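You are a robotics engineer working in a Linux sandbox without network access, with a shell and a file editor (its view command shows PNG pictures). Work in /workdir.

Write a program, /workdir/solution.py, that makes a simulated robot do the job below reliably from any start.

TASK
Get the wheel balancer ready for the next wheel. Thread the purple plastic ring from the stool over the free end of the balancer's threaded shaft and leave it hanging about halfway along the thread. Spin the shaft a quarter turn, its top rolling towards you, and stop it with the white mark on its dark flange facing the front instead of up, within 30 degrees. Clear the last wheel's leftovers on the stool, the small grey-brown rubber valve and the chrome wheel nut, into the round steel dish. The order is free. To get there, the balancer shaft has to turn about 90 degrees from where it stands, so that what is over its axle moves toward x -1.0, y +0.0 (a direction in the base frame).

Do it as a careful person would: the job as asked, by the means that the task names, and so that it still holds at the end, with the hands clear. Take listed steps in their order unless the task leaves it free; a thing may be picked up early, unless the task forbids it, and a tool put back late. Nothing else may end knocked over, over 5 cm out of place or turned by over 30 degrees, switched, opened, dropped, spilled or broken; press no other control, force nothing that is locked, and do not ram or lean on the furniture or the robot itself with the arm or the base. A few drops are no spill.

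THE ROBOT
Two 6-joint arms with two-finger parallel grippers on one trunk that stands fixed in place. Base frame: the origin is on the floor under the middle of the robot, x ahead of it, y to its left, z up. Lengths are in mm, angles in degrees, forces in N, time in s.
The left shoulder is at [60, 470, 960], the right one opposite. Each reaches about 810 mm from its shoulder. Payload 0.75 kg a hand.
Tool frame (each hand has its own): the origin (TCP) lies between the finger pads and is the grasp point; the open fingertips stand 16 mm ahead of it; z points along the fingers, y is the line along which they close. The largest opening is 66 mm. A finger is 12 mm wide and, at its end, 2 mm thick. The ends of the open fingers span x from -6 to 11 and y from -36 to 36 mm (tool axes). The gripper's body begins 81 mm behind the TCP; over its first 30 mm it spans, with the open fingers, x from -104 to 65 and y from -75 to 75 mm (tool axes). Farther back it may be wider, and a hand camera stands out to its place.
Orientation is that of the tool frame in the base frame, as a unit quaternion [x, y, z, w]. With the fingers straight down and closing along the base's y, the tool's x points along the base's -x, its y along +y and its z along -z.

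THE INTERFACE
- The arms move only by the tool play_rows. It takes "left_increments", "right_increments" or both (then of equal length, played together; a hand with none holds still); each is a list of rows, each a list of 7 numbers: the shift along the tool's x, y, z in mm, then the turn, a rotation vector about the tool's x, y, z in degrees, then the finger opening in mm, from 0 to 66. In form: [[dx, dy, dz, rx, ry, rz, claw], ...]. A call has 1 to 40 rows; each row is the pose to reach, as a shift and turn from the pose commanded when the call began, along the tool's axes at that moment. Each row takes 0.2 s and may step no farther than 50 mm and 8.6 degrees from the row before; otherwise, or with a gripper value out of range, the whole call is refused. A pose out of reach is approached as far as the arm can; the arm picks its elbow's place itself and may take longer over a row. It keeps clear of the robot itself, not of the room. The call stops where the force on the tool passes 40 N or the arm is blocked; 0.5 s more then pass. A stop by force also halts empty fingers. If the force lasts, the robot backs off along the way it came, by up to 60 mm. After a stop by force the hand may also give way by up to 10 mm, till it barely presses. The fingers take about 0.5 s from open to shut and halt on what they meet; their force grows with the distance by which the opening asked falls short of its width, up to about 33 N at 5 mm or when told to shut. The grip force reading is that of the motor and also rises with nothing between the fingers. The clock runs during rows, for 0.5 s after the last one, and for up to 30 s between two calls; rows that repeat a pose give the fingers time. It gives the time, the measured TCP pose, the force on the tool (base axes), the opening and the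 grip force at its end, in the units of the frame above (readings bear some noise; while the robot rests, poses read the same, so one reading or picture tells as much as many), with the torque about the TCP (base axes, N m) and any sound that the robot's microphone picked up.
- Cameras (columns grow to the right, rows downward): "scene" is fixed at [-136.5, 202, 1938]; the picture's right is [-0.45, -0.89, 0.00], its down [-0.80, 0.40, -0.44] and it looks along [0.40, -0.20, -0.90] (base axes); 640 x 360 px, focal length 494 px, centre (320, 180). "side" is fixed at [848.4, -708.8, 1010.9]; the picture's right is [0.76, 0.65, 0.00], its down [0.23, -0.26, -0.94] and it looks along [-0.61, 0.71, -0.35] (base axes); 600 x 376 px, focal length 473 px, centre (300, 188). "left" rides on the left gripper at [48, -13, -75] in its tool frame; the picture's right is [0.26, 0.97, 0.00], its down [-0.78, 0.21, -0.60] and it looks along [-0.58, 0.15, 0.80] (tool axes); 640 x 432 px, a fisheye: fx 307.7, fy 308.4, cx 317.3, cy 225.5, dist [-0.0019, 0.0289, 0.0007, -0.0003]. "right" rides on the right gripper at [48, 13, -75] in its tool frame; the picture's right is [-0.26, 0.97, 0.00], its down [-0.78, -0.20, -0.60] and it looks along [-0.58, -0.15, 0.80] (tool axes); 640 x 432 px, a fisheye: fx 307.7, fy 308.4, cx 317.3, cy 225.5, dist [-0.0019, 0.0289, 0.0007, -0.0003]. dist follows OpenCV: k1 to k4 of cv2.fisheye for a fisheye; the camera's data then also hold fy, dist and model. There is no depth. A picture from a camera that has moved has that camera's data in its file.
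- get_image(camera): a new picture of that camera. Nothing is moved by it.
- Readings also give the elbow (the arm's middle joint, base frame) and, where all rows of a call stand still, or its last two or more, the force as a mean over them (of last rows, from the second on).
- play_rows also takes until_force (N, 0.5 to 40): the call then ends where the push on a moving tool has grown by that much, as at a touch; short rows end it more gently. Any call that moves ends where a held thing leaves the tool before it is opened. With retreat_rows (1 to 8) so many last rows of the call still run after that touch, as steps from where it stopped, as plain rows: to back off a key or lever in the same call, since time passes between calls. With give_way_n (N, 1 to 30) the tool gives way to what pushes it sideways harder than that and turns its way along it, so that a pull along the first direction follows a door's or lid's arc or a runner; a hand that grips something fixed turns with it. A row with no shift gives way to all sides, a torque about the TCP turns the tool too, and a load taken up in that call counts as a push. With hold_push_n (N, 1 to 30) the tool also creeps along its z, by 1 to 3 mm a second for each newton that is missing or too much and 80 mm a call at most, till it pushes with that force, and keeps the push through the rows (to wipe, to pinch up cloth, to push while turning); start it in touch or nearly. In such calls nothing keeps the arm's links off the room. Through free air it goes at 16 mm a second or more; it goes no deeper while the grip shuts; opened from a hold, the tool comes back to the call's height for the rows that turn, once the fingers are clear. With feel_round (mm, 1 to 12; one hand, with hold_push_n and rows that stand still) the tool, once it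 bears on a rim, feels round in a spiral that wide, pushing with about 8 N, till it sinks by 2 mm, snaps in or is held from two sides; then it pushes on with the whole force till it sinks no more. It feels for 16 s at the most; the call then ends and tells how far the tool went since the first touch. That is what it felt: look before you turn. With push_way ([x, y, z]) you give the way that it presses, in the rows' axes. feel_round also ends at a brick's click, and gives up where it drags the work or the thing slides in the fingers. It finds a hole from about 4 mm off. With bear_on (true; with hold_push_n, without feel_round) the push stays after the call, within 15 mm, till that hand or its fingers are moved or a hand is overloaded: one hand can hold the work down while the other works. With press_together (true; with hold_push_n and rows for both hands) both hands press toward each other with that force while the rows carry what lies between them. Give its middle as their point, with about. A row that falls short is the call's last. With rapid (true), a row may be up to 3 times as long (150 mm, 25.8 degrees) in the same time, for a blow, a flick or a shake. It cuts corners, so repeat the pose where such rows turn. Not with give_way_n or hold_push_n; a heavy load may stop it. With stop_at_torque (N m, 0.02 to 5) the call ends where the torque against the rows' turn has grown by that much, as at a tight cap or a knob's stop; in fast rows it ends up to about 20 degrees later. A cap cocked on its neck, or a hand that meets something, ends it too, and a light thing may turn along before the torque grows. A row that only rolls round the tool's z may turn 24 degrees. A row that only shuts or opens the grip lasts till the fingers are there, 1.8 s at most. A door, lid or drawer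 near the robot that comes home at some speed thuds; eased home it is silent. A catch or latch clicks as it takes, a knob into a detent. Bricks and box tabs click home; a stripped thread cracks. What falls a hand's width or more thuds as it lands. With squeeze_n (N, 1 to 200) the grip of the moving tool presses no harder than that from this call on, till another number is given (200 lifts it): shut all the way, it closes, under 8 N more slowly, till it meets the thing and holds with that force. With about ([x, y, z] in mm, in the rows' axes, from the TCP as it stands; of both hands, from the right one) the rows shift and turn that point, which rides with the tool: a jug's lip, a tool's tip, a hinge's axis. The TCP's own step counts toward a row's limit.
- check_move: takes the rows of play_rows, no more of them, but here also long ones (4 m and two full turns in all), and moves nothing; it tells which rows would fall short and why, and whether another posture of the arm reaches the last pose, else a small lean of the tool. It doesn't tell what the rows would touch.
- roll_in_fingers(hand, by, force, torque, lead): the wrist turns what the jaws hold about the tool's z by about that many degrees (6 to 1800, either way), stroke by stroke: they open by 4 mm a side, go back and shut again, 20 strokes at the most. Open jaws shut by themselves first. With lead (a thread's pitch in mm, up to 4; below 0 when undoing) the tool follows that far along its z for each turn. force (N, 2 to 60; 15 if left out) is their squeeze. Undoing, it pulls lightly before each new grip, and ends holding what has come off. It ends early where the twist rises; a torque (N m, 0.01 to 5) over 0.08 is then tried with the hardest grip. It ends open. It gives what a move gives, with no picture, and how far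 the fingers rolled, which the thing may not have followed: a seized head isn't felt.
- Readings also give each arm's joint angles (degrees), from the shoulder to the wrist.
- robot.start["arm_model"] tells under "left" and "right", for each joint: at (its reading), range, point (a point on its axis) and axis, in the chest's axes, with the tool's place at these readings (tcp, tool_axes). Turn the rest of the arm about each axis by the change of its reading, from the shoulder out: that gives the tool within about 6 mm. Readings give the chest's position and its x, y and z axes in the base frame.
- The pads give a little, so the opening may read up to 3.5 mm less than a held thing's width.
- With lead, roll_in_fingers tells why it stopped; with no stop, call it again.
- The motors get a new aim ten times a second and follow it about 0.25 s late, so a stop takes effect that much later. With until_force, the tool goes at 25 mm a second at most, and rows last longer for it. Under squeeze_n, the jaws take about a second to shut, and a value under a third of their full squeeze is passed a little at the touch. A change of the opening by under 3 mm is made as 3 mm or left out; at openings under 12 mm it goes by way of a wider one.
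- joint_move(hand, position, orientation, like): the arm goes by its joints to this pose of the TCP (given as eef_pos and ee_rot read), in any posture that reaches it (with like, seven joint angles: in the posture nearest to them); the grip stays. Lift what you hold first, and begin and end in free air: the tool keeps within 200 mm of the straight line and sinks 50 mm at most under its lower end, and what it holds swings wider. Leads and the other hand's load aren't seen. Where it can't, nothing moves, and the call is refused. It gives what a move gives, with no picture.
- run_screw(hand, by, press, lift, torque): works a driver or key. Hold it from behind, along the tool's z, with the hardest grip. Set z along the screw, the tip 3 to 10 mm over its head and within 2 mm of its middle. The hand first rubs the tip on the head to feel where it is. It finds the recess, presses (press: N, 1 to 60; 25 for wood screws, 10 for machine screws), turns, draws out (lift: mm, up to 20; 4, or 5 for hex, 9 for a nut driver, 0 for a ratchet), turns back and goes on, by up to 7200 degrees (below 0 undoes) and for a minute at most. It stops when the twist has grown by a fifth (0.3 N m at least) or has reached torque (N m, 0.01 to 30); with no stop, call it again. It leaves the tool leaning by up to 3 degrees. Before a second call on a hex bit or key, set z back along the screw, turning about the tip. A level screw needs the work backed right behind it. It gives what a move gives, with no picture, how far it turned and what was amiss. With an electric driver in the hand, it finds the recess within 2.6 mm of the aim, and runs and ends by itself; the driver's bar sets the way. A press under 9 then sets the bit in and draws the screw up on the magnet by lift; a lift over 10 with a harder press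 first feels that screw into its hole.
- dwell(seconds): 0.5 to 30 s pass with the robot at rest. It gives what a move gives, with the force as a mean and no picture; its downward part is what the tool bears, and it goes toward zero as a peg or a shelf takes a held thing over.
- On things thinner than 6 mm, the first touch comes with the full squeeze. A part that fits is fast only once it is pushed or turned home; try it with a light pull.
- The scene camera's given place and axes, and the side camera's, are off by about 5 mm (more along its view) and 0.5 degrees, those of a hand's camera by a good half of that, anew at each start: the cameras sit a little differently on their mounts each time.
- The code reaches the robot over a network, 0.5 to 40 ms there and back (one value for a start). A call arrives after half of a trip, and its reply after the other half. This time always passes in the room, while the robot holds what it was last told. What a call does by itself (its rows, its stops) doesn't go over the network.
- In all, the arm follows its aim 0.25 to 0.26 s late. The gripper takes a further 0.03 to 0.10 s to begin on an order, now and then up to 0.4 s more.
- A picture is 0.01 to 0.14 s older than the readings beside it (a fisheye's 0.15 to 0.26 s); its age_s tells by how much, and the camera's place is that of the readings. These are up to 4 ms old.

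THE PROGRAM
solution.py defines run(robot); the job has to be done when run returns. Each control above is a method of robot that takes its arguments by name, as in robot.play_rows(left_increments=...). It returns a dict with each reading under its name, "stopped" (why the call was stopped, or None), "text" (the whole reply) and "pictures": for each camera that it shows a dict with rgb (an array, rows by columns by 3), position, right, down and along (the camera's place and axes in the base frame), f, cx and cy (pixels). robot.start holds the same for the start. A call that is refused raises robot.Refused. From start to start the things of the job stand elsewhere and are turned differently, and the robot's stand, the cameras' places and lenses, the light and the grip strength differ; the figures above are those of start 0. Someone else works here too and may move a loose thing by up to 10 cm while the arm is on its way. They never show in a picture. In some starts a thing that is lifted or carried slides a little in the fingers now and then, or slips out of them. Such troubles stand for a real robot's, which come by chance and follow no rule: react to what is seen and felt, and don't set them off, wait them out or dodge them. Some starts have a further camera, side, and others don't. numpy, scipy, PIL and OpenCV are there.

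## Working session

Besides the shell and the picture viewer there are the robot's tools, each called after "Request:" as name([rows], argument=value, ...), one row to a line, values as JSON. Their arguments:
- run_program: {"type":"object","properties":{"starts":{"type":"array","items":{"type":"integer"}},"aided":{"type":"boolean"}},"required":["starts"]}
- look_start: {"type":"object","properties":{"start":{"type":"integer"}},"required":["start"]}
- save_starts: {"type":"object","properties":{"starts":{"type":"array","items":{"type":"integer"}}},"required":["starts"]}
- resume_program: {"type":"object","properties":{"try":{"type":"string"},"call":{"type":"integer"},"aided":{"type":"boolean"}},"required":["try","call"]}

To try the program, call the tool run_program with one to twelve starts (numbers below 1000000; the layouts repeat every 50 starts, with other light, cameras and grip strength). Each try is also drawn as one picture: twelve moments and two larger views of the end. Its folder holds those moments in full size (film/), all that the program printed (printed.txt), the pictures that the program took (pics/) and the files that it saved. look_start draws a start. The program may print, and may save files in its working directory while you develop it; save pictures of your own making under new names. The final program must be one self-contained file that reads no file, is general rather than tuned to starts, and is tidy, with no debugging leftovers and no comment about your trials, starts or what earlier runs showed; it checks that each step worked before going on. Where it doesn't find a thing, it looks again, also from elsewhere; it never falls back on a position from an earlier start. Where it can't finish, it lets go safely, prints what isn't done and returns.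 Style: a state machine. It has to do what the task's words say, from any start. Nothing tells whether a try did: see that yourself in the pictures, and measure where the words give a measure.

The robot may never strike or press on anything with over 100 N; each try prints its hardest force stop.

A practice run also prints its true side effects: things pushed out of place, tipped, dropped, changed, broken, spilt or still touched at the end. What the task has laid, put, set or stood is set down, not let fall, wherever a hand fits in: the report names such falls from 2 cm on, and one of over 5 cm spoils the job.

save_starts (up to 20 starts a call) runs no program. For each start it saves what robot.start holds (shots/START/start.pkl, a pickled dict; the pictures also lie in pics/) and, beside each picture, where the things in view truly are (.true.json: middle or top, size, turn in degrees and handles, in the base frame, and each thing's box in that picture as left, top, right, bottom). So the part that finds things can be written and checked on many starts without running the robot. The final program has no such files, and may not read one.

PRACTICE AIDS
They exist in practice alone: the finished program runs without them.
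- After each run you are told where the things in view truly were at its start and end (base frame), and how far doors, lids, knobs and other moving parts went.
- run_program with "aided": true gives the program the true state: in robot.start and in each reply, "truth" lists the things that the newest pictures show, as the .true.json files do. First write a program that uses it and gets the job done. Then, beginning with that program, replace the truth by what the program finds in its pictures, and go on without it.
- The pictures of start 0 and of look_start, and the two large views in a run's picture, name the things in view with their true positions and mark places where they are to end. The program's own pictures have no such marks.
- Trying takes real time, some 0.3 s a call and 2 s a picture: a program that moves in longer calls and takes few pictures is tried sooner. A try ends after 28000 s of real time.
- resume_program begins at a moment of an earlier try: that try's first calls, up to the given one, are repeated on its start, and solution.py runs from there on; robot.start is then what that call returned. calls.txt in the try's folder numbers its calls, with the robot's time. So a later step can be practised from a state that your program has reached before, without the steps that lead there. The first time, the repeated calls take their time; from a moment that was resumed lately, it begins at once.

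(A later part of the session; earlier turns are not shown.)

View /workdir/m.png

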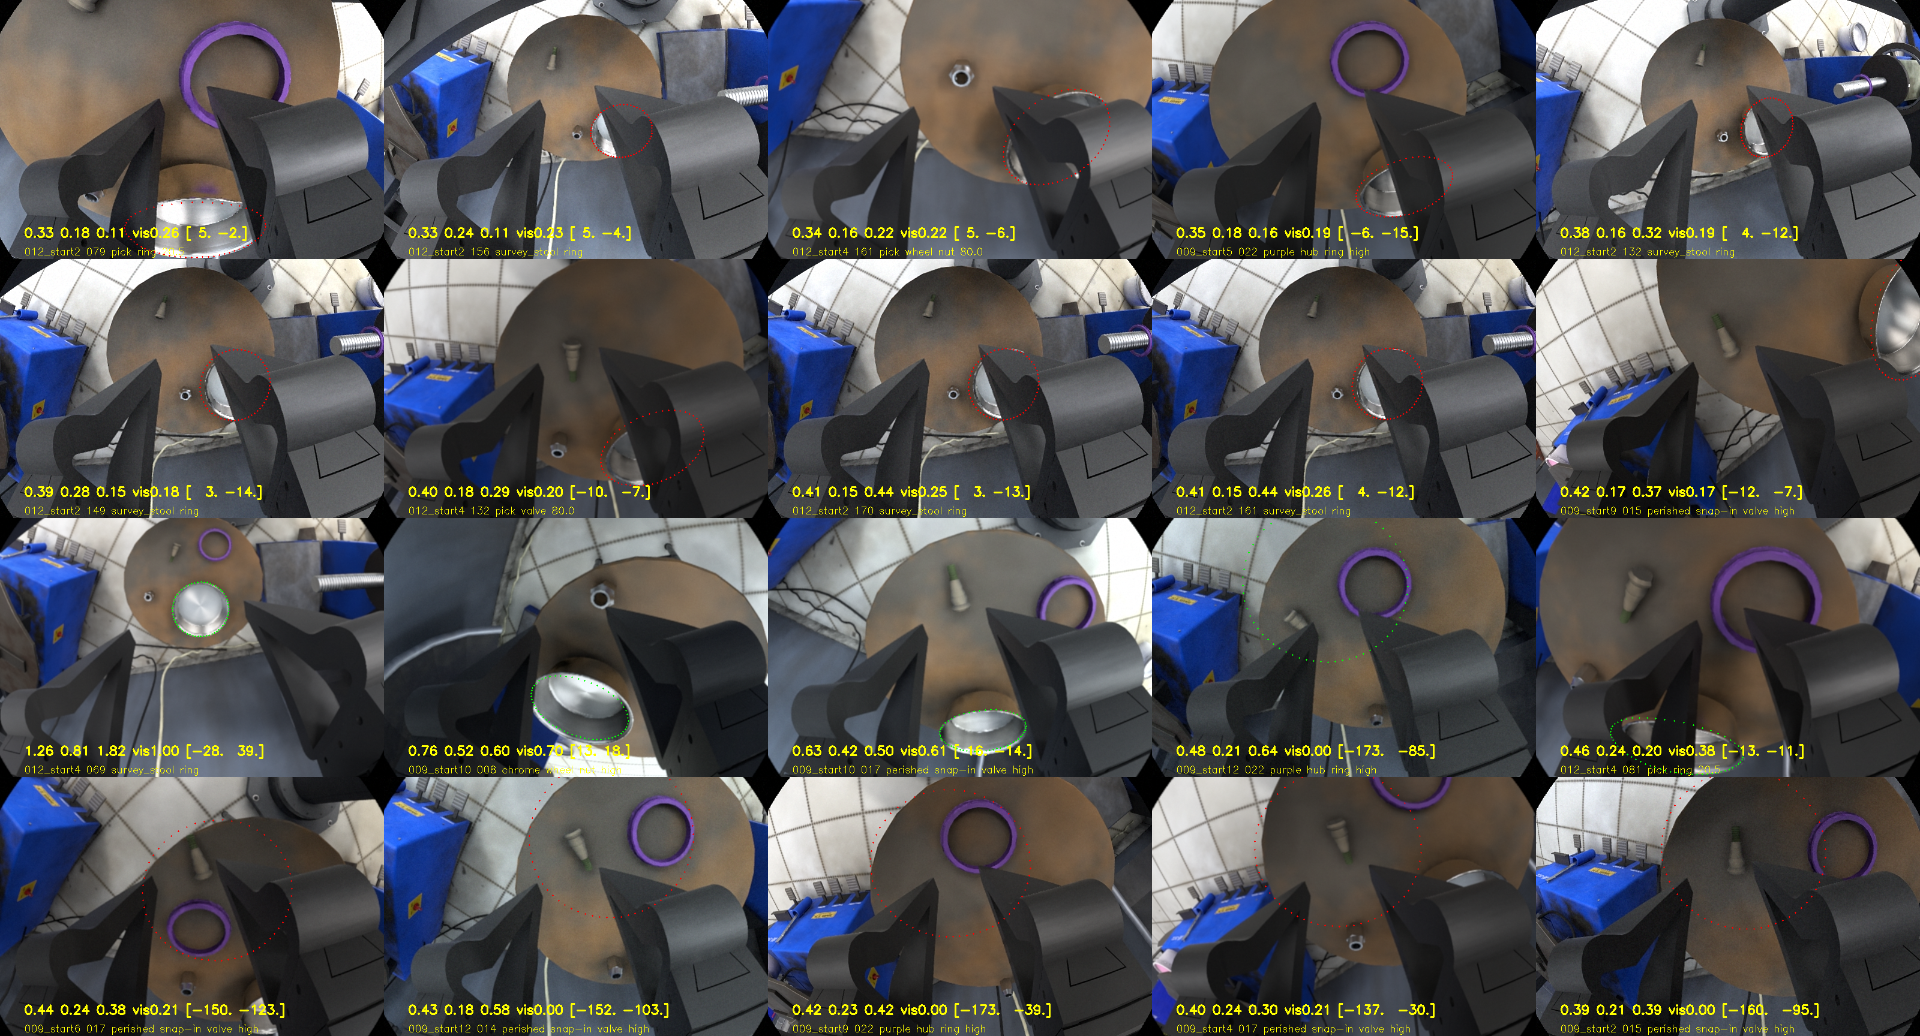

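```bash
cd /workdir && ls && wc -l src/*.py && cat src/a_geometry.py src/b_arm.py
```

```text
build.sh
dev
m.png
m_left.png
m_right.png
m_side.png
pics
runs
shots
solution.py
src
start0
summ.py
  197 src/a_geometry.py
  219 src/b_arm.py
  202 src/c_stool.py
   89 src/d_ring.py
  129 src/e_shaft.py
  194 src/f_plan.py
  360 src/g_job.py
 1390 total
import enum
import itertools
from dataclasses import dataclass, field

import cv2
import numpy as np
from scipy import ndimage
from scipy.optimize import least_squares
from scipy.spatial.transform import Rotation

# Lengths are in mm and angles in degrees.
AHEAD, LEFT, UP = np.eye(3)

# The things of the job.
STOOL_RADIUS, STOOL_HEIGHT = 164.0, 635.0
DISH_RADIUS, DISH_BORE, DISH_HEIGHT, DISH_FLOOR = 60.0, 47.0, 50.0, 14.0
NUT_RADIUS, NUT_HEIGHT = 11.0, 30.0
VALVE_RADIUS, VALVE_LENGTH = 9.0, 44.0
RING_BORE, RING_WALL, RING_LIP, RING_HEIGHT, RING_LIP_HEIGHT = 29.25, 34.25, 37.0, 9.0, 2.0
SHAFT_RADIUS, SHAFT_END_RADIUS, SHAFT_HEIGHT = 18.0, 17.6, 700.0
THREAD_LENGTH, THREAD_PITCH = 250.0, 8.1
FLANGE_RADIUS, FLANGE_WIDTH = 90.0, 20.0

# The robot.
FINGERTIP, WRIST_LENGTH, ARM_LENGTH = 16.0, 200.0, 600.0
CAMERA_PLACE = np.array([48.0, 13.0, -75.0])
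WIDE_OPEN = 66.0
PLATFORM_FRONT, PLATFORM_UNDERSIDE, PLATFORM_TOP = 180.0, 780.0, 838.0


# ---------------------------------------------------------------- geometry

def norm(vector):
    return float(np.linalg.norm(vector))


def unit(vectors):
    vectors = np.asarray(vectors, float)
    return vectors / np.linalg.norm(vectors, axis=-1, keepdims=True)


def across(vector, axis):
    """The part of a vector that is square to a unit axis."""
    return vector - np.multiply.outer(vector @ axis, axis)


def turn(rotation_vector):
    return cv2.Rodrigues(np.radians(np.asarray(rotation_vector, float)))[0]


def turn_of(matrix):
    return Rotation.from_matrix(matrix).as_rotvec(degrees=True)


def frame(z, y):
    """Axes with the given z and a y as near to the given one as can be."""
    z = unit(z)
    y = unit(across(np.asarray(y, float), z))
    return np.column_stack([np.cross(y, z), y, z])


def heading(degrees):
    angle = np.radians(degrees)
    return np.stack([np.cos(angle), np.sin(angle), np.zeros_like(angle)], axis=-1)


def at_height(point, z):
    return np.array([point[0], point[1], z])


def robust_fit(residuals, spread, scales, start=None):
    """Least squares that shrugs off outliers, each unknown having a zero-mean prior."""
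    spread = np.asarray(spread, float)
    x = np.zeros(len(spread)) if start is None else start
    for scale in scales:
        def weighted(x):
            r = residuals(x) / scale
            return np.concatenate([np.sign(r) * np.sqrt(np.log1p(r * r)), x / spread])

        def slopes(x):
            base = weighted(x)
            return np.column_stack([(weighted(x + step) - base) / 0.05 for step in 0.05 * np.eye(len(x))])

        x = least_squares(weighted, x, slopes, max_nfev=15, ftol=1e-4).x
    return x


# ---------------------------------------------------------------- hand cameras

def sample(image, pixels, outside=0.0):
    """Interpolated image values at an array of (column, row) positions."""
    shape = pixels.shape[:-1]
    grid = np.asarray(pixels, np.float32).reshape(-1, shape[-1], 2)
    values = cv2.remap(image, grid, None, cv2.INTER_LINEAR, borderValue=(outside,) * 4)
    return values.reshape(shape + image.shape[2:])


def blur(image, sigma):
    return cv2.GaussianBlur(image, (0, 0), sigma)


def finger_points(opening, side):
    """Points round one finger, in the tool frame."""
    sections = np.array([(16, -4, 9, 2), (-10, -10, 14, 14), (-44, -11, 24, 20), (-50, -12, 29, 24),
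                         (-80, -14, 29, 24)], float)
    z = np.array([16, 10, 4, -3, -10, -20, -31, -44, -50, -62, -80.0])
    back, front, thick = (np.interp(-z, -sections[:, 0], sections[:, k]) for k in (1, 2, 3))
    return np.stack([np.column_stack([x, side * (opening / 2 + y), z])
                     for x in (back, front) for y in (0 * z, thick)], axis=1)


class View:
    """A fisheye picture, with the camera's pose and that of the hand that carries it."""

    def __init__(self, picture, tool, tool_axes, opening):
        self.rgb = np.asarray(picture["rgb"], np.float32)
        self.focal = np.array([picture["f"], picture["fy"]])
        self.centre = np.array([picture["cx"], picture["cy"]])
        self.distortion = np.r_[np.asarray(picture["dist"], float)[::-1], 1.0]
        self.position = np.array(picture["position"], float)
        self.axes = frame(picture["along"], picture["down"])
        self.tool, self.tool_axes, self.opening = tool, tool_axes, opening

    def project(self, points):
        local = (points - self.position) @ self.axes
        radius = np.hypot(local[..., 0], local[..., 1]) + 1e-9
        angle = np.arctan2(radius, local[..., 2])
        stretch = angle * np.polyval(self.distortion, angle * angle) / radius
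        return self.centre + self.focal * local[..., :2] * stretch[..., None]

    def rays(self, pixels):
        offset = (pixels - self.centre) / self.focal
        radius = np.linalg.norm(offset, axis=-1, keepdims=True) + 1e-12
        angle = radius
        for _ in range(8):
            angle = radius / np.polyval(self.distortion, angle * angle)
        return np.concatenate([np.sin(angle) * offset / radius, np.cos(angle)], axis=-1) @ self.axes.T

    def on_plane(self, pixels, z):
        rays = self.rays(pixels)
        return self.position + rays * (z - self.position[2]) / rays[..., 2:]

    def from_tool(self, points):
        return self.tool + points @ self.tool_axes.T

    def to_tool(self, points):
        return (points - self.tool) @ self.tool_axes

    def clear(self, margin=6):
        """1 where the picture shows the room, 0 on the fingers and beyond the lens's rim."""
        mask = np.zeros(self.rgb.shape[:2], np.uint8)
        cv2.circle(mask, tuple(int(v) for v in self.centre), int(1.08 * self.focal[0]), 1, -1)
        for side in (-1, 1):
            pixels = self.project(self.from_tool(finger_points(self.opening, side)))
            for upper, lower in zip(pixels, pixels[1:]):
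                cv2.fillConvexPoly(mask, cv2.convexHull(np.vstack([upper, lower]).astype(np.int32)), 0)
        return cv2.erode(mask, np.ones((2 * margin + 1,) * 2, np.uint8)).astype(np.float32)


class Mount:
    """Where a hand camera really sits, learnt from the outline of the fingertips in its pictures."""

    TIP = np.array([(-1, 0, 17), (1, 1.5, 17), (7, 0, 17), (9, 1.5, 17),
                    (-10.5, 2.6, -9.5), (-6.5, 14, -9.5), (13.6, 2.6, -9.5), (13.8, 14, -9.5)])

    def __init__(self):
        self.shifts = np.mgrid[-6.3:6.4:0.7, -6.3:6.4:0.7, -8:8.1:1].reshape(3, -1).T
        self.evidence = -0.0005 * np.sum(self.shifts ** 2, axis=1)

    @property
    def shift(self):
        return self.shifts[np.argmax(self.evidence)]

    @property
    def known(self):
        return self.evidence.max() > 1.5

    def learn(self, view):
        light = np.log(blur(view.rgb.max(axis=-1), 1.0) + 20)
        fits = []
        for side in (-1, 1):
            corners = view.from_tool((self.TIP + [0, view.opening / 2, 0]) * [1, side, 1])
            pixels = view.project(corners)
            hull = cv2.convexHull(pixels.astype(np.float32), returnPoints=False)[:, 0]
            points, normals = [], []
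            for a, b in zip(hull, np.roll(hull, -1)):
                edge = pixels[b] - pixels[a]
                for share in np.arange(2, norm(edge) - 2, 4) / norm(edge) if min(a, b) < 4 else []:
                    points.append(corners[a] + share * (corners[b] - corners[a]))
                    normals.append(unit([edge[1], -edge[0]]))
            pixels = view.project(np.array(points) - (self.shifts @ view.tool_axes.T)[:, None])
            steps = sample(light, pixels + 1.5 * np.array(normals)) - sample(light, pixels - 1.5 * np.array(normals))
            fits.append(np.mean(steps / (np.abs(steps) + 0.3), axis=1))
        if min(fit.max() for fit in fits) > 0.35:
            self.evidence += np.mean(fits, axis=0)


# ---------------------------------------------------------------- arms

class Setback(Exception):
    """A step did not work out."""


class Stopped(Setback):
    """The robot ended a move early."""


class Link:
    """The robot together with its latest readings."""

    def __init__(self, robot):
        self.robot, self.readings = robot, robot.start

    def call(self, control, **arguments):
        try:
            self.readings = getattr(self.robot, control)(**arguments)
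        except self.robot.Refused as refusal:
            raise Setback(f"{control} was refused: {refusal}") from refusal
        return self.readings


class Arm:
    """One arm. Its aim leads the wanted path by what the joints' friction holds back."""

    ROWS_PER_CALL = 20

    def __init__(self, link, side):
        self.link, self.side = link, side
        start = link.robot.start
        model = start["arm_model"][side]
        chest, chest_axes = np.array(start["chest position"]), np.array(start["chest axes"])
        self.used = np.flatnonzero(np.any(model["axis"], axis=1))
        self.model_joints = np.array(model["at"])[self.used]
        self.model_axes = unit(np.array(model["axis"])[self.used] @ chest_axes)
        self.model_points = chest + np.array(model["point"])[self.used] @ chest_axes
        self.model_tool = chest + np.array(model["tcp"]) @ chest_axes
        _, tool_y, tool_z = np.array(model["tool_axes"]) @ chest_axes
        self.model_tool_axes = frame(tool_z, tool_y)
        self.lower, self.upper = np.array(model["range"])[self.used].T
        self.shoulder = self.model_points[1]
        self.lead = {+1: np.array([0.2, 0.1, 0.5, 0.0, 0.25, 0.0]),
                     -1: np.array([-0.2, -1.5, -0.4, 0.0, -0.35, 0.0])}
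        self.aim = self.home = self.position, self.axes
        self.claw = WIDE_OPEN
        self.mount = Mount()

    def reading(self, name):
        return np.array(self.link.readings[f"{self.side}_{name}"], float)

    @property
    def position(self):
        return self.reading("eef_pos")

    @property
    def axes(self):
        return Rotation.from_quat(self.reading("ee_rot")).as_matrix()

    @property
    def opening(self):
        return float(self.reading("width"))

    @property
    def joints(self):
        return self.inverse(self.position, self.axes, self.reading("joint angles")[self.used])[0]

    def forward(self, joints):
        """The tool's pose, and its change per degree of each joint."""
        rotation, shift, axes, points = np.eye(3), np.zeros(3), [], []
        for axis, point, angle in zip(self.model_axes, self.model_points, joints - self.model_joints):
            axes.append(rotation @ axis)
            points.append(rotation @ point + shift)
            rotation = rotation @ turn(axis * angle)
            shift = points[-1] - rotation @ point
        position = rotation @ self.model_tool + shift
        jacobian = np.hstack([np.radians(np.cross(axes, position - np.array(points))), axes]).T
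        return position, rotation @ self.model_tool_axes, jacobian

    def inverse(self, position, axes, joints):
        """The joint angles for a pose, found from the given ones, and how far they miss it."""
        weights = np.array([1, 1, 1, 3, 3, 3.0])
        for _ in range(25):
            p, a, jacobian = self.forward(joints)
            error = weights * np.r_[position - p, turn_of(axes @ a.T)]
            if norm(error) < 0.1:
                break
            jacobian = weights[:, None] * jacobian
            step = np.linalg.solve(jacobian.T @ jacobian + 0.05 * np.eye(6), jacobian.T @ error)
            joints = np.clip(joints + step * min(1.0, 25 / np.abs(step).max()), self.lower, self.upper)
        return joints, norm(error)

    def outward(self, point):
        """The level direction from the shoulder to a point."""
        return unit(across(point - self.shoulder, UP))

    def posture(self, position, axes):
        """Joint angles that reach a pose with range to spare and the forearm least rolled; or None."""
        wrist = position - WRIST_LENGTH * axes[:, 2]
        bearing = np.cross(self.outward(self.model_tool), self.outward(wrist)) @ self.model_axes[0]
        postures = []
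        for pitch in (50, -40):
            joints = np.array([self.model_joints[0] + np.degrees(np.arcsin(bearing)), 40, 90, 0, pitch, 0.0])
            _, reached, jacobian = self.forward(joints)
            roll = np.degrees(np.arctan2(axes[:, 1] @ -reached[:, 0], axes[:, 1] @ reached[:, 1]))
            joints[5] = np.clip(roll * np.sign(jacobian[3:, 5] @ reached[:, 2]), -170, 170)
            joints, miss = self.inverse(position, axes, joints)
            if miss < 1 and np.all((joints > self.lower + [5, 4, 42, 70, 5, 15])
                                   & (joints < self.upper - [5, 4, 15, 70, 5, 15])):
                postures.append(joints)
        return min(postures, key=lambda joints: abs(joints[3]), default=None)

    def reaches(self, positions, axes):
        return all(norm(p - WRIST_LENGTH * axes[:, 2] - self.shoulder) < ARM_LENGTH
                   and self.posture(p, axes) is not None for p in positions)

    def required_posture(self, position, axes):
        joints = self.posture(position, axes)
        if joints is None:
            raise Setback(f"the {self.side} arm cannot reach {position.round()}")
        return joints

    def follow(self, poses, hold=2, learn=True):
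        """Lead the tool through poses that lie close together."""
        first = joints = turning_point = self.joints
        lead = self.inverse(*self.aim, joints)[0] - joints
        way, aims = np.zeros(6), []
        for position, axes in poses:
            joints, miss = self.inverse(position, axes, joints)
            if miss > 8:
                raise Setback(f"the {self.side} arm cannot reach {position.round()}")
            moving = np.abs(joints - turning_point) > 0.12
            way = np.where(moving, np.sign(joints - turning_point), way)
            turning_point = np.where(moving, joints, turning_point)
            lead = np.select([way > 0, way < 0], [self.lead[+1], self.lead[-1]], lead)
            aims.append(self.forward(np.clip(joints + lead, self.lower, self.upper))[:2])
        self.play(aims + aims[-1:] * hold)
        if learn:
            reached = self.joints
            shortfall = np.clip(joints - reached, -1.0, 1.0) * [1, 1, 1, 0, 1, 0]
            for sign in (+1, -1):
                self.lead[sign] += np.where(way == sign, 0.6 * shortfall, 0)
                self.lead[sign] = sign * np.clip(sign * self.lead[sign], -1.0, 3.0)

    def play(self, aims):
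        """Send aims as rows, splitting any step that is longer than a row may be."""
        steps, (position, axes) = [], self.aim
        for p, a in aims:
            twist = turn_of(axes.T @ a)
            parts = int(max(norm(p - position) / 45, norm(twist) / 8)) + 1
            steps += [(position + (p - position) * k / parts, axes @ turn(twist * k / parts))
                      for k in range(1, parts + 1)]
            position, axes = p, a
        for start in range(0, len(steps), self.ROWS_PER_CALL):
            batch, (position, axes) = steps[start:start + self.ROWS_PER_CALL], self.aim
            rows = [[*((p - position) @ axes).tolist(), *turn_of(axes.T @ a).tolist(), self.claw] for p, a in batch]
            reply = self.link.call("play_rows", **{f"{self.side}_increments": rows})
            self.aim = batch[-1]
            if reply["stopped"]:
                self.aim = self.position, self.axes
                raise Stopped(reply["stopped"])

    def move(self, position, axes=None, pace=20.0, **options):
        """Go straight to a pose, at most `pace` mm a row."""
        start, start_axes = self.position, self.axes
        twist = np.zeros(3) if axes is None else turn_of(start_axes.T @ axes)
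        shares = self.eased(max(norm(position - start) / pace, norm(twist) / 5))
        self.follow([(start + s * (position - start), start_axes @ turn(s * twist)) for s in shares], **options)

    def route(self, position, axes):
        """Poses along a straight line, the hand turning the way that its joints allow."""
        start, end = self.joints, self.required_posture(position, axes)
        shares = self.eased(max(norm(position - self.position) / 15, np.abs(end - start).max() / 6))
        return [(self.position + s * (position - self.position), self.forward(start + s * (end - start))[1])
                for s in shares]

    def swing(self, position, axes):
        """Go to a pose by the joints, through free air."""
        like = np.zeros(7)
        like[self.used] = self.required_posture(position, axes)
        reply = self.link.call("joint_move", hand=self.side, position=position.tolist(),
                               orientation=Rotation.from_matrix(axes).as_quat().tolist(), like=like.tolist())
        self.aim = (self.position, self.axes) if reply["stopped"] else (position, axes)
        if reply["stopped"]:
            raise Stopped(reply["stopped"])

    def settle(self, position, axes, tolerance=1.5, **options):
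        """Go to a pose and take out what the readings show to be left."""
        for _ in range(4):
            self.move(position, axes, **options)
            if norm(position - self.position) < tolerance:
                return

    @staticmethod
    def eased(rows):
        """Shares of a move for each row, with a gentle start and end."""
        steps = np.ones(int(rows) + 1)
        if rows > 1.5:
            steps = np.r_[0.4, steps, 0.4]
        return np.cumsum(steps) / steps.sum()

    def grip(self, opening):
        self.claw = float(opening)
        self.play([self.aim] * 4)

    def look(self):
        picture = self.link.robot.get_image(camera=self.side)["pictures"][self.side]
        view = View(picture, self.position, self.axes, self.opening)
        if self.claw > 20 and not self.mount.known:
            self.mount.learn(view)
        view.position += view.tool_axes @ self.mount.shift
        return view

    def viewpoint(self, eye, target, y, slant):
        """The pose that has the camera at `eye` see `target` `slant` degrees off the fingers' line."""
        mirror = 1 if self.side == "right" else -1
        axes = frame(target - eye, y) @ frame([-np.tan(np.radians(slant)), -0.13 * mirror, 1], LEFT).T
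        return eye - axes @ (CAMERA_PLACE * [1, mirror, 1]), axes
```

```bash
cd /workdir && cat src/c_stool.py src/d_ring.py
```

```text
# ---------------------------------------------------------------- seeing the stool

def disc(radius, half=None):
    """A soft-edged round stencil, its radius in pixels."""
    half = int(radius) + 1 if half is None else half
    distance = np.hypot(*np.mgrid[-half:half + 1, -half:half + 1])
    return np.clip(radius - distance + 0.5, 0, 1).astype(np.float32)


def correlate(image, stencil):
    return cv2.filter2D(np.asarray(image, np.float32), -1, stencil, borderType=cv2.BORDER_CONSTANT)


def peak(scores):
    return np.unravel_index(np.argmax(scores), scores.shape)


class Plan:
    """A view redrawn true to scale on a plane, which is level unless its second axis is given."""

    def __init__(self, view, centre, half, step, second_axis=LEFT):
        offsets = np.arange(-half, half + step / 2, step)
        self.points = centre + offsets[:, None, None] * AHEAD + offsets[None, :, None] * second_axis
        self.pixels, self.step = view.project(self.points), step
        self.rgb = sample(view.rgb, self.pixels)
        self.seen = sample(view.clear(), self.pixels) > 0.99

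    def distance(self, point):
        return np.linalg.norm((self.points - point)[..., :2], axis=-1)


def spot_stool(view):
    """Roughly where the warm-coloured round seat is, or None."""
    plan = Plan(view, np.array([430.0, -260.0, STOOL_HEIGHT]), 440, 5)
    red, _, blue = np.moveaxis(plan.rgb, -1, 0)
    warmth = (red - blue) / (red + blue + 20)
    warmth -= np.clip(np.median(warmth[plan.seen]), -0.04, 0.04)
    warm = np.clip((warmth - 0.06) / 0.06, -1, 1) * plan.seen
    seat, around = disc(STOOL_RADIUS / 5, 44), disc(43, 44)
    scores = (correlate(warm + 0.5 * plan.seen, seat) - correlate(warm + plan.seen, around - seat)) / seat.sum()
    scores[plan.distance(plan.points.mean((0, 1))) > 280] = 0
    return plan.points[peak(scores)] if scores.max() > 0.15 else None


def first_edges(view, pixels, normals, reach):
    """Going outward along each normal, the first sharp edge after a smooth stretch."""
    offsets = np.arange(-reach - 6, reach + 1.0)
    lines = pixels[:, None] + offsets[:, None] * normals[:, None]
    colours = sample(np.log(blur(view.rgb, 1.0) + 20), lines)
    steps = np.linalg.norm(np.gradient(colours, axis=1), axis=-1)
    roughness = np.maximum.accumulate(steps, axis=1)[:, :-5]
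    scores = (np.minimum(steps[:, 5:], 0.12) + 0.1 * steps[:, 5:]) / (roughness + 0.03)
    best = 5 + np.clip(np.argmax(scores, axis=1), 0, scores.shape[1] - 4)
    rows = np.arange(len(pixels))[:, None]
    window = best[:, None] + np.arange(-3, 4)
    weights = steps[rows, window] ** 3 + 1e-12
    found = (offsets[window] * weights).sum(axis=1) / weights.sum(axis=1)
    clear = sample(view.clear(4), lines)[rows, window].min(axis=1) > 0.99
    return pixels + found[:, None] * normals, clear & (scores.max(axis=1) > 0.5)


def trace_disc(view, centre, radius, reaches, second_axis=LEFT):
    """An evenly coloured disc's centre and radius, from its rim; and the share of the rim that fits."""
    angles = np.radians(np.arange(0, 360, 1.5))[:, None]
    circle = np.cos(angles) * AHEAD + np.sin(angles) * second_axis

    def middle(x):
        return centre + x[0] * AHEAD + x[1] * second_axis

    def rim(x):
        return view.project(middle(x) + (radius + x[2]) * circle)

    x, support = np.zeros(3), 0.0
    for reach in reaches:
        pixels = rim(x)
        tangents = unit(np.roll(pixels, -1, axis=0) - np.roll(pixels, 1, axis=0))
        normals = np.column_stack([-tangents[:, 1], tangents[:, 0]])
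        normals *= np.sign(np.sum(normals * (pixels - pixels.mean(axis=0))))
        edges, usable = first_edges(view, pixels, normals, reach)

        def misses(x):
            return np.sum((rim(x) - edges) * normals, axis=1)[usable]

        x = robust_fit(misses, [30, 30, 1], (reach / 5, reach / 10), x)
        support = np.sum(np.abs(misses(x)) < reach / 4) / len(circle)
    return middle(x), radius + x[2], support


def find_stool(view):
    """The seat's centre, or None."""
    rough = spot_stool(view)
    if rough is None:
        return None
    centre, radius, support = trace_disc(view, rough, STOOL_RADIUS, (45, 20, 8))
    return centre if support > 0.15 and abs(radius - STOOL_RADIUS) < 12 else rough


@dataclass
class Sighting:
    centre: np.ndarray  # On what the thing rests on.
    score: float
    axis: np.ndarray = None  # The long side of a thing that lies.


def brightness(plan):
    return np.log(plan.rgb[..., 1] + plan.rgb[..., 2] + 30)


def mean_over(plan, feature, region):
    """The mean of a feature over a region round each point, counting hidden parts as unknown."""
    stencil = np.asarray(region, np.float32) / np.sum(region)
    share = correlate(plan.seen, stencil)
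    return np.where(share > 0.4, correlate(feature * plan.seen, stencil) / np.maximum(share, 0.4), np.nan)


def offsets(plan, half, degrees=0.0):
    """Distances along and across a heading, for the points of a stencil."""
    count = int(half / plan.step)
    x, y = np.mgrid[-count:count + 1, -count:count + 1] * plan.step
    along = heading(degrees)
    return x * along[0] + y * along[1], y * along[0] - x * along[1]


def sectors(plan, inner, outer, count):
    x, y = offsets(plan, outer + 1)
    band = np.clip(np.minimum(np.hypot(x, y) - inner, outer - np.hypot(x, y)) / plan.step + 0.5, 0, 1)
    index = ((np.arctan2(y, x) / (2 * np.pi) + 0.5) * count).astype(int) % count
    return [band * (index == k) for k in range(count)]


def best_of(plan, scores, allowed, axis=None):
    scores = np.where(allowed(plan.points) & np.isfinite(scores), scores, -9)
    return Sighting(plan.points[peak(scores)], float(scores.max()), axis)


def find_dish(view, stool):
    """The foot of the dish: a sharp circular edge with grey inside it and the seat's colour outside; or None."""
    plan = Plan(view, stool + DISH_HEIGHT * UP, 220, 1.2)
    red, _, blue = np.moveaxis(plan.rgb, -1, 0)
    warmth = (red - blue) / (red + blue + 20)
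    over_seat = np.linalg.norm(view.on_plane(plan.pixels, stool[2]) - stool, axis=-1) < STOOL_RADIUS - 8
    if np.sum(plan.seen & over_seat) < 1500:
        return None
    warm = np.clip((warmth - np.percentile(warmth[plan.seen & over_seat], 85)) / 0.08 + 1.3, -1, 1)
    down, right = np.gradient(blur(np.log(plan.rgb + 20), 0.8), axis=(0, 1))
    edges = np.sum((down + 1j * right) ** 2, axis=-1)
    edges *= plan.seen / (np.abs(edges) + 0.003)
    x, y = offsets(plan, 80)
    distance, twice = np.hypot(x, y), np.exp(2j * np.arctan2(y, x))

    def total(feature, band, weights=1.0):
        return correlate(feature, (band * weights / band.sum()).astype(np.float32))

    colour = total(warm * plan.seen * over_seat, np.abs(distance - 70) < 5)
    colour -= total(warm * plan.seen * over_seat, distance < 53)
    bands = [np.clip(1.8 - np.abs(distance - radius) / plan.step, 0, 1) for radius in np.arange(55, 64, 1.2)]
    circles = np.max([total(edges.real, band, twice.real) + total(edges.imag, band, twice.imag) for band in bands], 0)
    scores = (circles + 0.25 * colour) / np.sqrt(np.maximum(total(plan.seen, bands[4]), 0.4))
    dish = best_of(plan, scores, lambda p: np.linalg.norm((p - stool)[..., :2], axis=-1) < STOOL_RADIUS - 25)
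    global LAST; LAST = dish, circles[peak(scores)], colour[peak(scores)], total(plan.seen, bands[4])[peak(scores)]
    return dish.centre - DISH_HEIGHT * UP if dish.score > 0.45 else None


def find_standing_nut(view, centre, half, allowed):
    """A bright annulus round a dark bore."""
    plan = Plan(view, centre + NUT_HEIGHT * UP, half + 12, 0.5 + half / 400)
    light = brightness(plan)
    bore = mean_over(plan, light, disc(4.5 / plan.step))
    arcs = np.array([mean_over(plan, light, arc) for arc in sectors(plan, 6, 7.8, 8)])
    arcs = np.sort(np.where(np.isfinite(arcs), arcs, bore + 0.1), axis=0)
    nut = best_of(plan, arcs[:4].mean(axis=0) - bore, allowed)
    return Sighting(nut.centre - NUT_HEIGHT * UP, nut.score)


def find_valve(view, centre, half, allowed):
    """A green tip on a body that is paler than its flanks."""
    def greenness(plan):
        red, green, blue = np.moveaxis(plan.rgb, -1, 0)
        green = (green - 0.55 * red - 0.45 * blue) / (red + green + blue + 30) * 10
        return np.maximum(green - np.median(green[plan.seen].tolist() or [0]), 0)

    plan = Plan(view, centre + VALVE_RADIUS * UP, half + 30, 1.2)
    green = greenness(plan)
    around = np.fmax.reduce([mean_over(plan, green, arc) for arc in sectors(plan, 11, 16, 4)])
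    tip = best_of(plan, mean_over(plan, green, disc(3.5 / plan.step)) - around, allowed)
    plan = Plan(view, tip.centre, 44, 0.7)
    green, light, sightings = greenness(plan), brightness(plan), []
    for degrees in np.arange(0.0, 360, 6):
        along, side = offsets(plan, 38, degrees)
        side = np.abs(side)
        body, width = (along > 8) & (along < 35), 4.3 + 0.15 * (along - 7)
        stem = mean_over(plan, green, (np.abs(along) < 6.5) & (side < 3.2))
        flanks = [body & (side > width + 0.5) & (side < width + 3.5) & half_plane
                  for half_plane in (offsets(plan, 38, degrees)[1] > 0, offsets(plan, 38, degrees)[1] < 0)]
        contrast = mean_over(plan, light, body & (side < width - 1))
        contrast = contrast - np.fmax(*[mean_over(plan, light, flank) for flank in flanks])
        sighting = best_of(plan, stem + 1.5 * contrast, lambda p: plan.distance(tip.centre) < 6, heading(degrees))
        sightings.append(sighting)
    valve = max(sightings, key=lambda sighting: sighting.score)
    return Sighting(valve.centre + 15.5 * valve.axis - VALVE_RADIUS * UP, tip.score, valve.axis)


# ---------------------------------------------------------------- seeing the ring

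@dataclass
class Ring:
    centre: np.ndarray
    normal: np.ndarray  # Points away from the face that has the lip.
    quality: float


def purple_region(view):
    """Where the picture is purple, and the border of that region to a part of a pixel."""
    red, green, blue = np.moveaxis(blur(view.rgb, 0.9), -1, 0)
    level = np.minimum(1.6 * (red - green), blue - green) / (red + green + blue + 20) - 0.1
    labels, count = ndimage.label(level > 0)
    sizes = np.bincount(labels[level > 0.04], minlength=count + 1)
    region = np.isin(labels, np.flatnonzero(sizes >= max(25, 0.05 * sizes.max())))
    rows, columns = np.nonzero(region & ~ndimage.binary_erosion(region, border_value=1))
    slope = np.stack(np.gradient(level)[::-1], axis=-1)[rows, columns]
    shift = slope * (level[rows, columns] / (np.sum(slope * slope, axis=1) + 1e-9))[:, None]
    return region, np.column_stack([columns, rows]) - np.clip(shift, -1, 1)


def thinned(items, count):
    return items[np.linspace(0, len(items) - 1, min(count, len(items))).astype(int)]


def ring_gaps(rays, centre, normal):
    """By how much rays from the origin miss the ring; below zero where they hit it."""
    def to_box(radius, height, outer, top):
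        a = np.maximum(RING_BORE - radius, radius - outer)
        b = np.maximum(-height, height - top)
        return np.hypot(np.maximum(a, 0), np.maximum(b, 0)) + np.minimum(np.maximum(a, b), 0)

    def gaps(depths):
        offsets = rays[:, None] * depths[..., None] - centre
        height = offsets @ normal
        radius = np.sqrt(np.abs(np.einsum("ijk,ijk->ij", offsets, offsets) - height * height))
        height += RING_HEIGHT / 2
        return np.minimum(to_box(radius, height, RING_WALL, RING_HEIGHT),
                          to_box(radius, height, RING_LIP, RING_LIP_HEIGHT))

    depths = (rays @ centre)[:, None] + np.arange(-38, 39, 2.0)
    nearest = np.take_along_axis(depths, gaps(depths).argmin(axis=1)[:, None], axis=1)
    return gaps(nearest + np.linspace(-2, 2, 21)).min(axis=1)


def find_ring(view, normal, slant, expected=None):
    """The ring's pose, given its normal to within about `slant` degrees; or None."""
    region, border = purple_region(view)
    clear = view.clear(5)
    border = thinned(border[sample(clear, border[None])[0] > 0.99], 260) if len(border) else border
    if len(border) < 40:
        return None
    body = thinned(np.argwhere(region)[:, ::-1].astype(float), 150)
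    to_region = ndimage.distance_transform_edt(~region).astype(np.float32) * clear
    rays, focal = view.rays(border), view.focal[0]
    basis = frame(normal, np.eye(3)[np.argmin(np.abs(normal))])
    circle = (RING_BORE + RING_WALL) / 2 * heading(np.arange(0, 360, 3.0))

    def fitted(seed):
        def pose(x):
            return seed + x[:3], basis @ turn([x[3], x[4], 0])

        def rough_misses(x):
            centre, axes = pose(x)
            pixels = view.project(centre + circle @ axes.T)
            to_circle = np.linalg.norm(body[:, None] - pixels, axis=-1).min(axis=1)
            thickness = 3.0 * focal / norm(centre - view.position)
            return np.r_[np.maximum(to_circle - thickness, 0), sample(to_region, pixels[None, ::2])[0]]

        def fine_misses(x):
            centre, axes = pose(x)
            offset = centre - view.position
            return ring_gaps(rays, offset, axes[:, 2]) * focal / norm(offset) - x[5]

        x = robust_fit(rough_misses, [100, 100, 100, slant / 3, slant / 3], (20, 5))
        x = robust_fit(fine_misses, [100, 100, 100, slant / 3, slant / 3, 0.4], (2.5, 0.8), np.r_[x, 0])
        centre, axes = pose(x)
        pixels = view.project(centre + circle @ axes.T)[None]
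        covered = np.mean((sample(to_region, pixels) < 2)[sample(clear, pixels) > 0.5].tolist() or [0])
        return Ring(centre, axes[:, 2], np.mean(np.abs(fine_misses(x)) < 1.2) * np.sqrt(covered))

    likeness = rays @ rays.T
    ends = rays[list(peak(-likeness))]
    seeds = [view.position + unit(ends.sum(axis=0)) * 2 * RING_LIP / norm(ends[0] - ends[1])]
    ring = max(map(fitted, seeds + ([] if expected is None else [expected])), key=lambda r: r.quality)
    return ring if ring.quality > 0.45 else None
```

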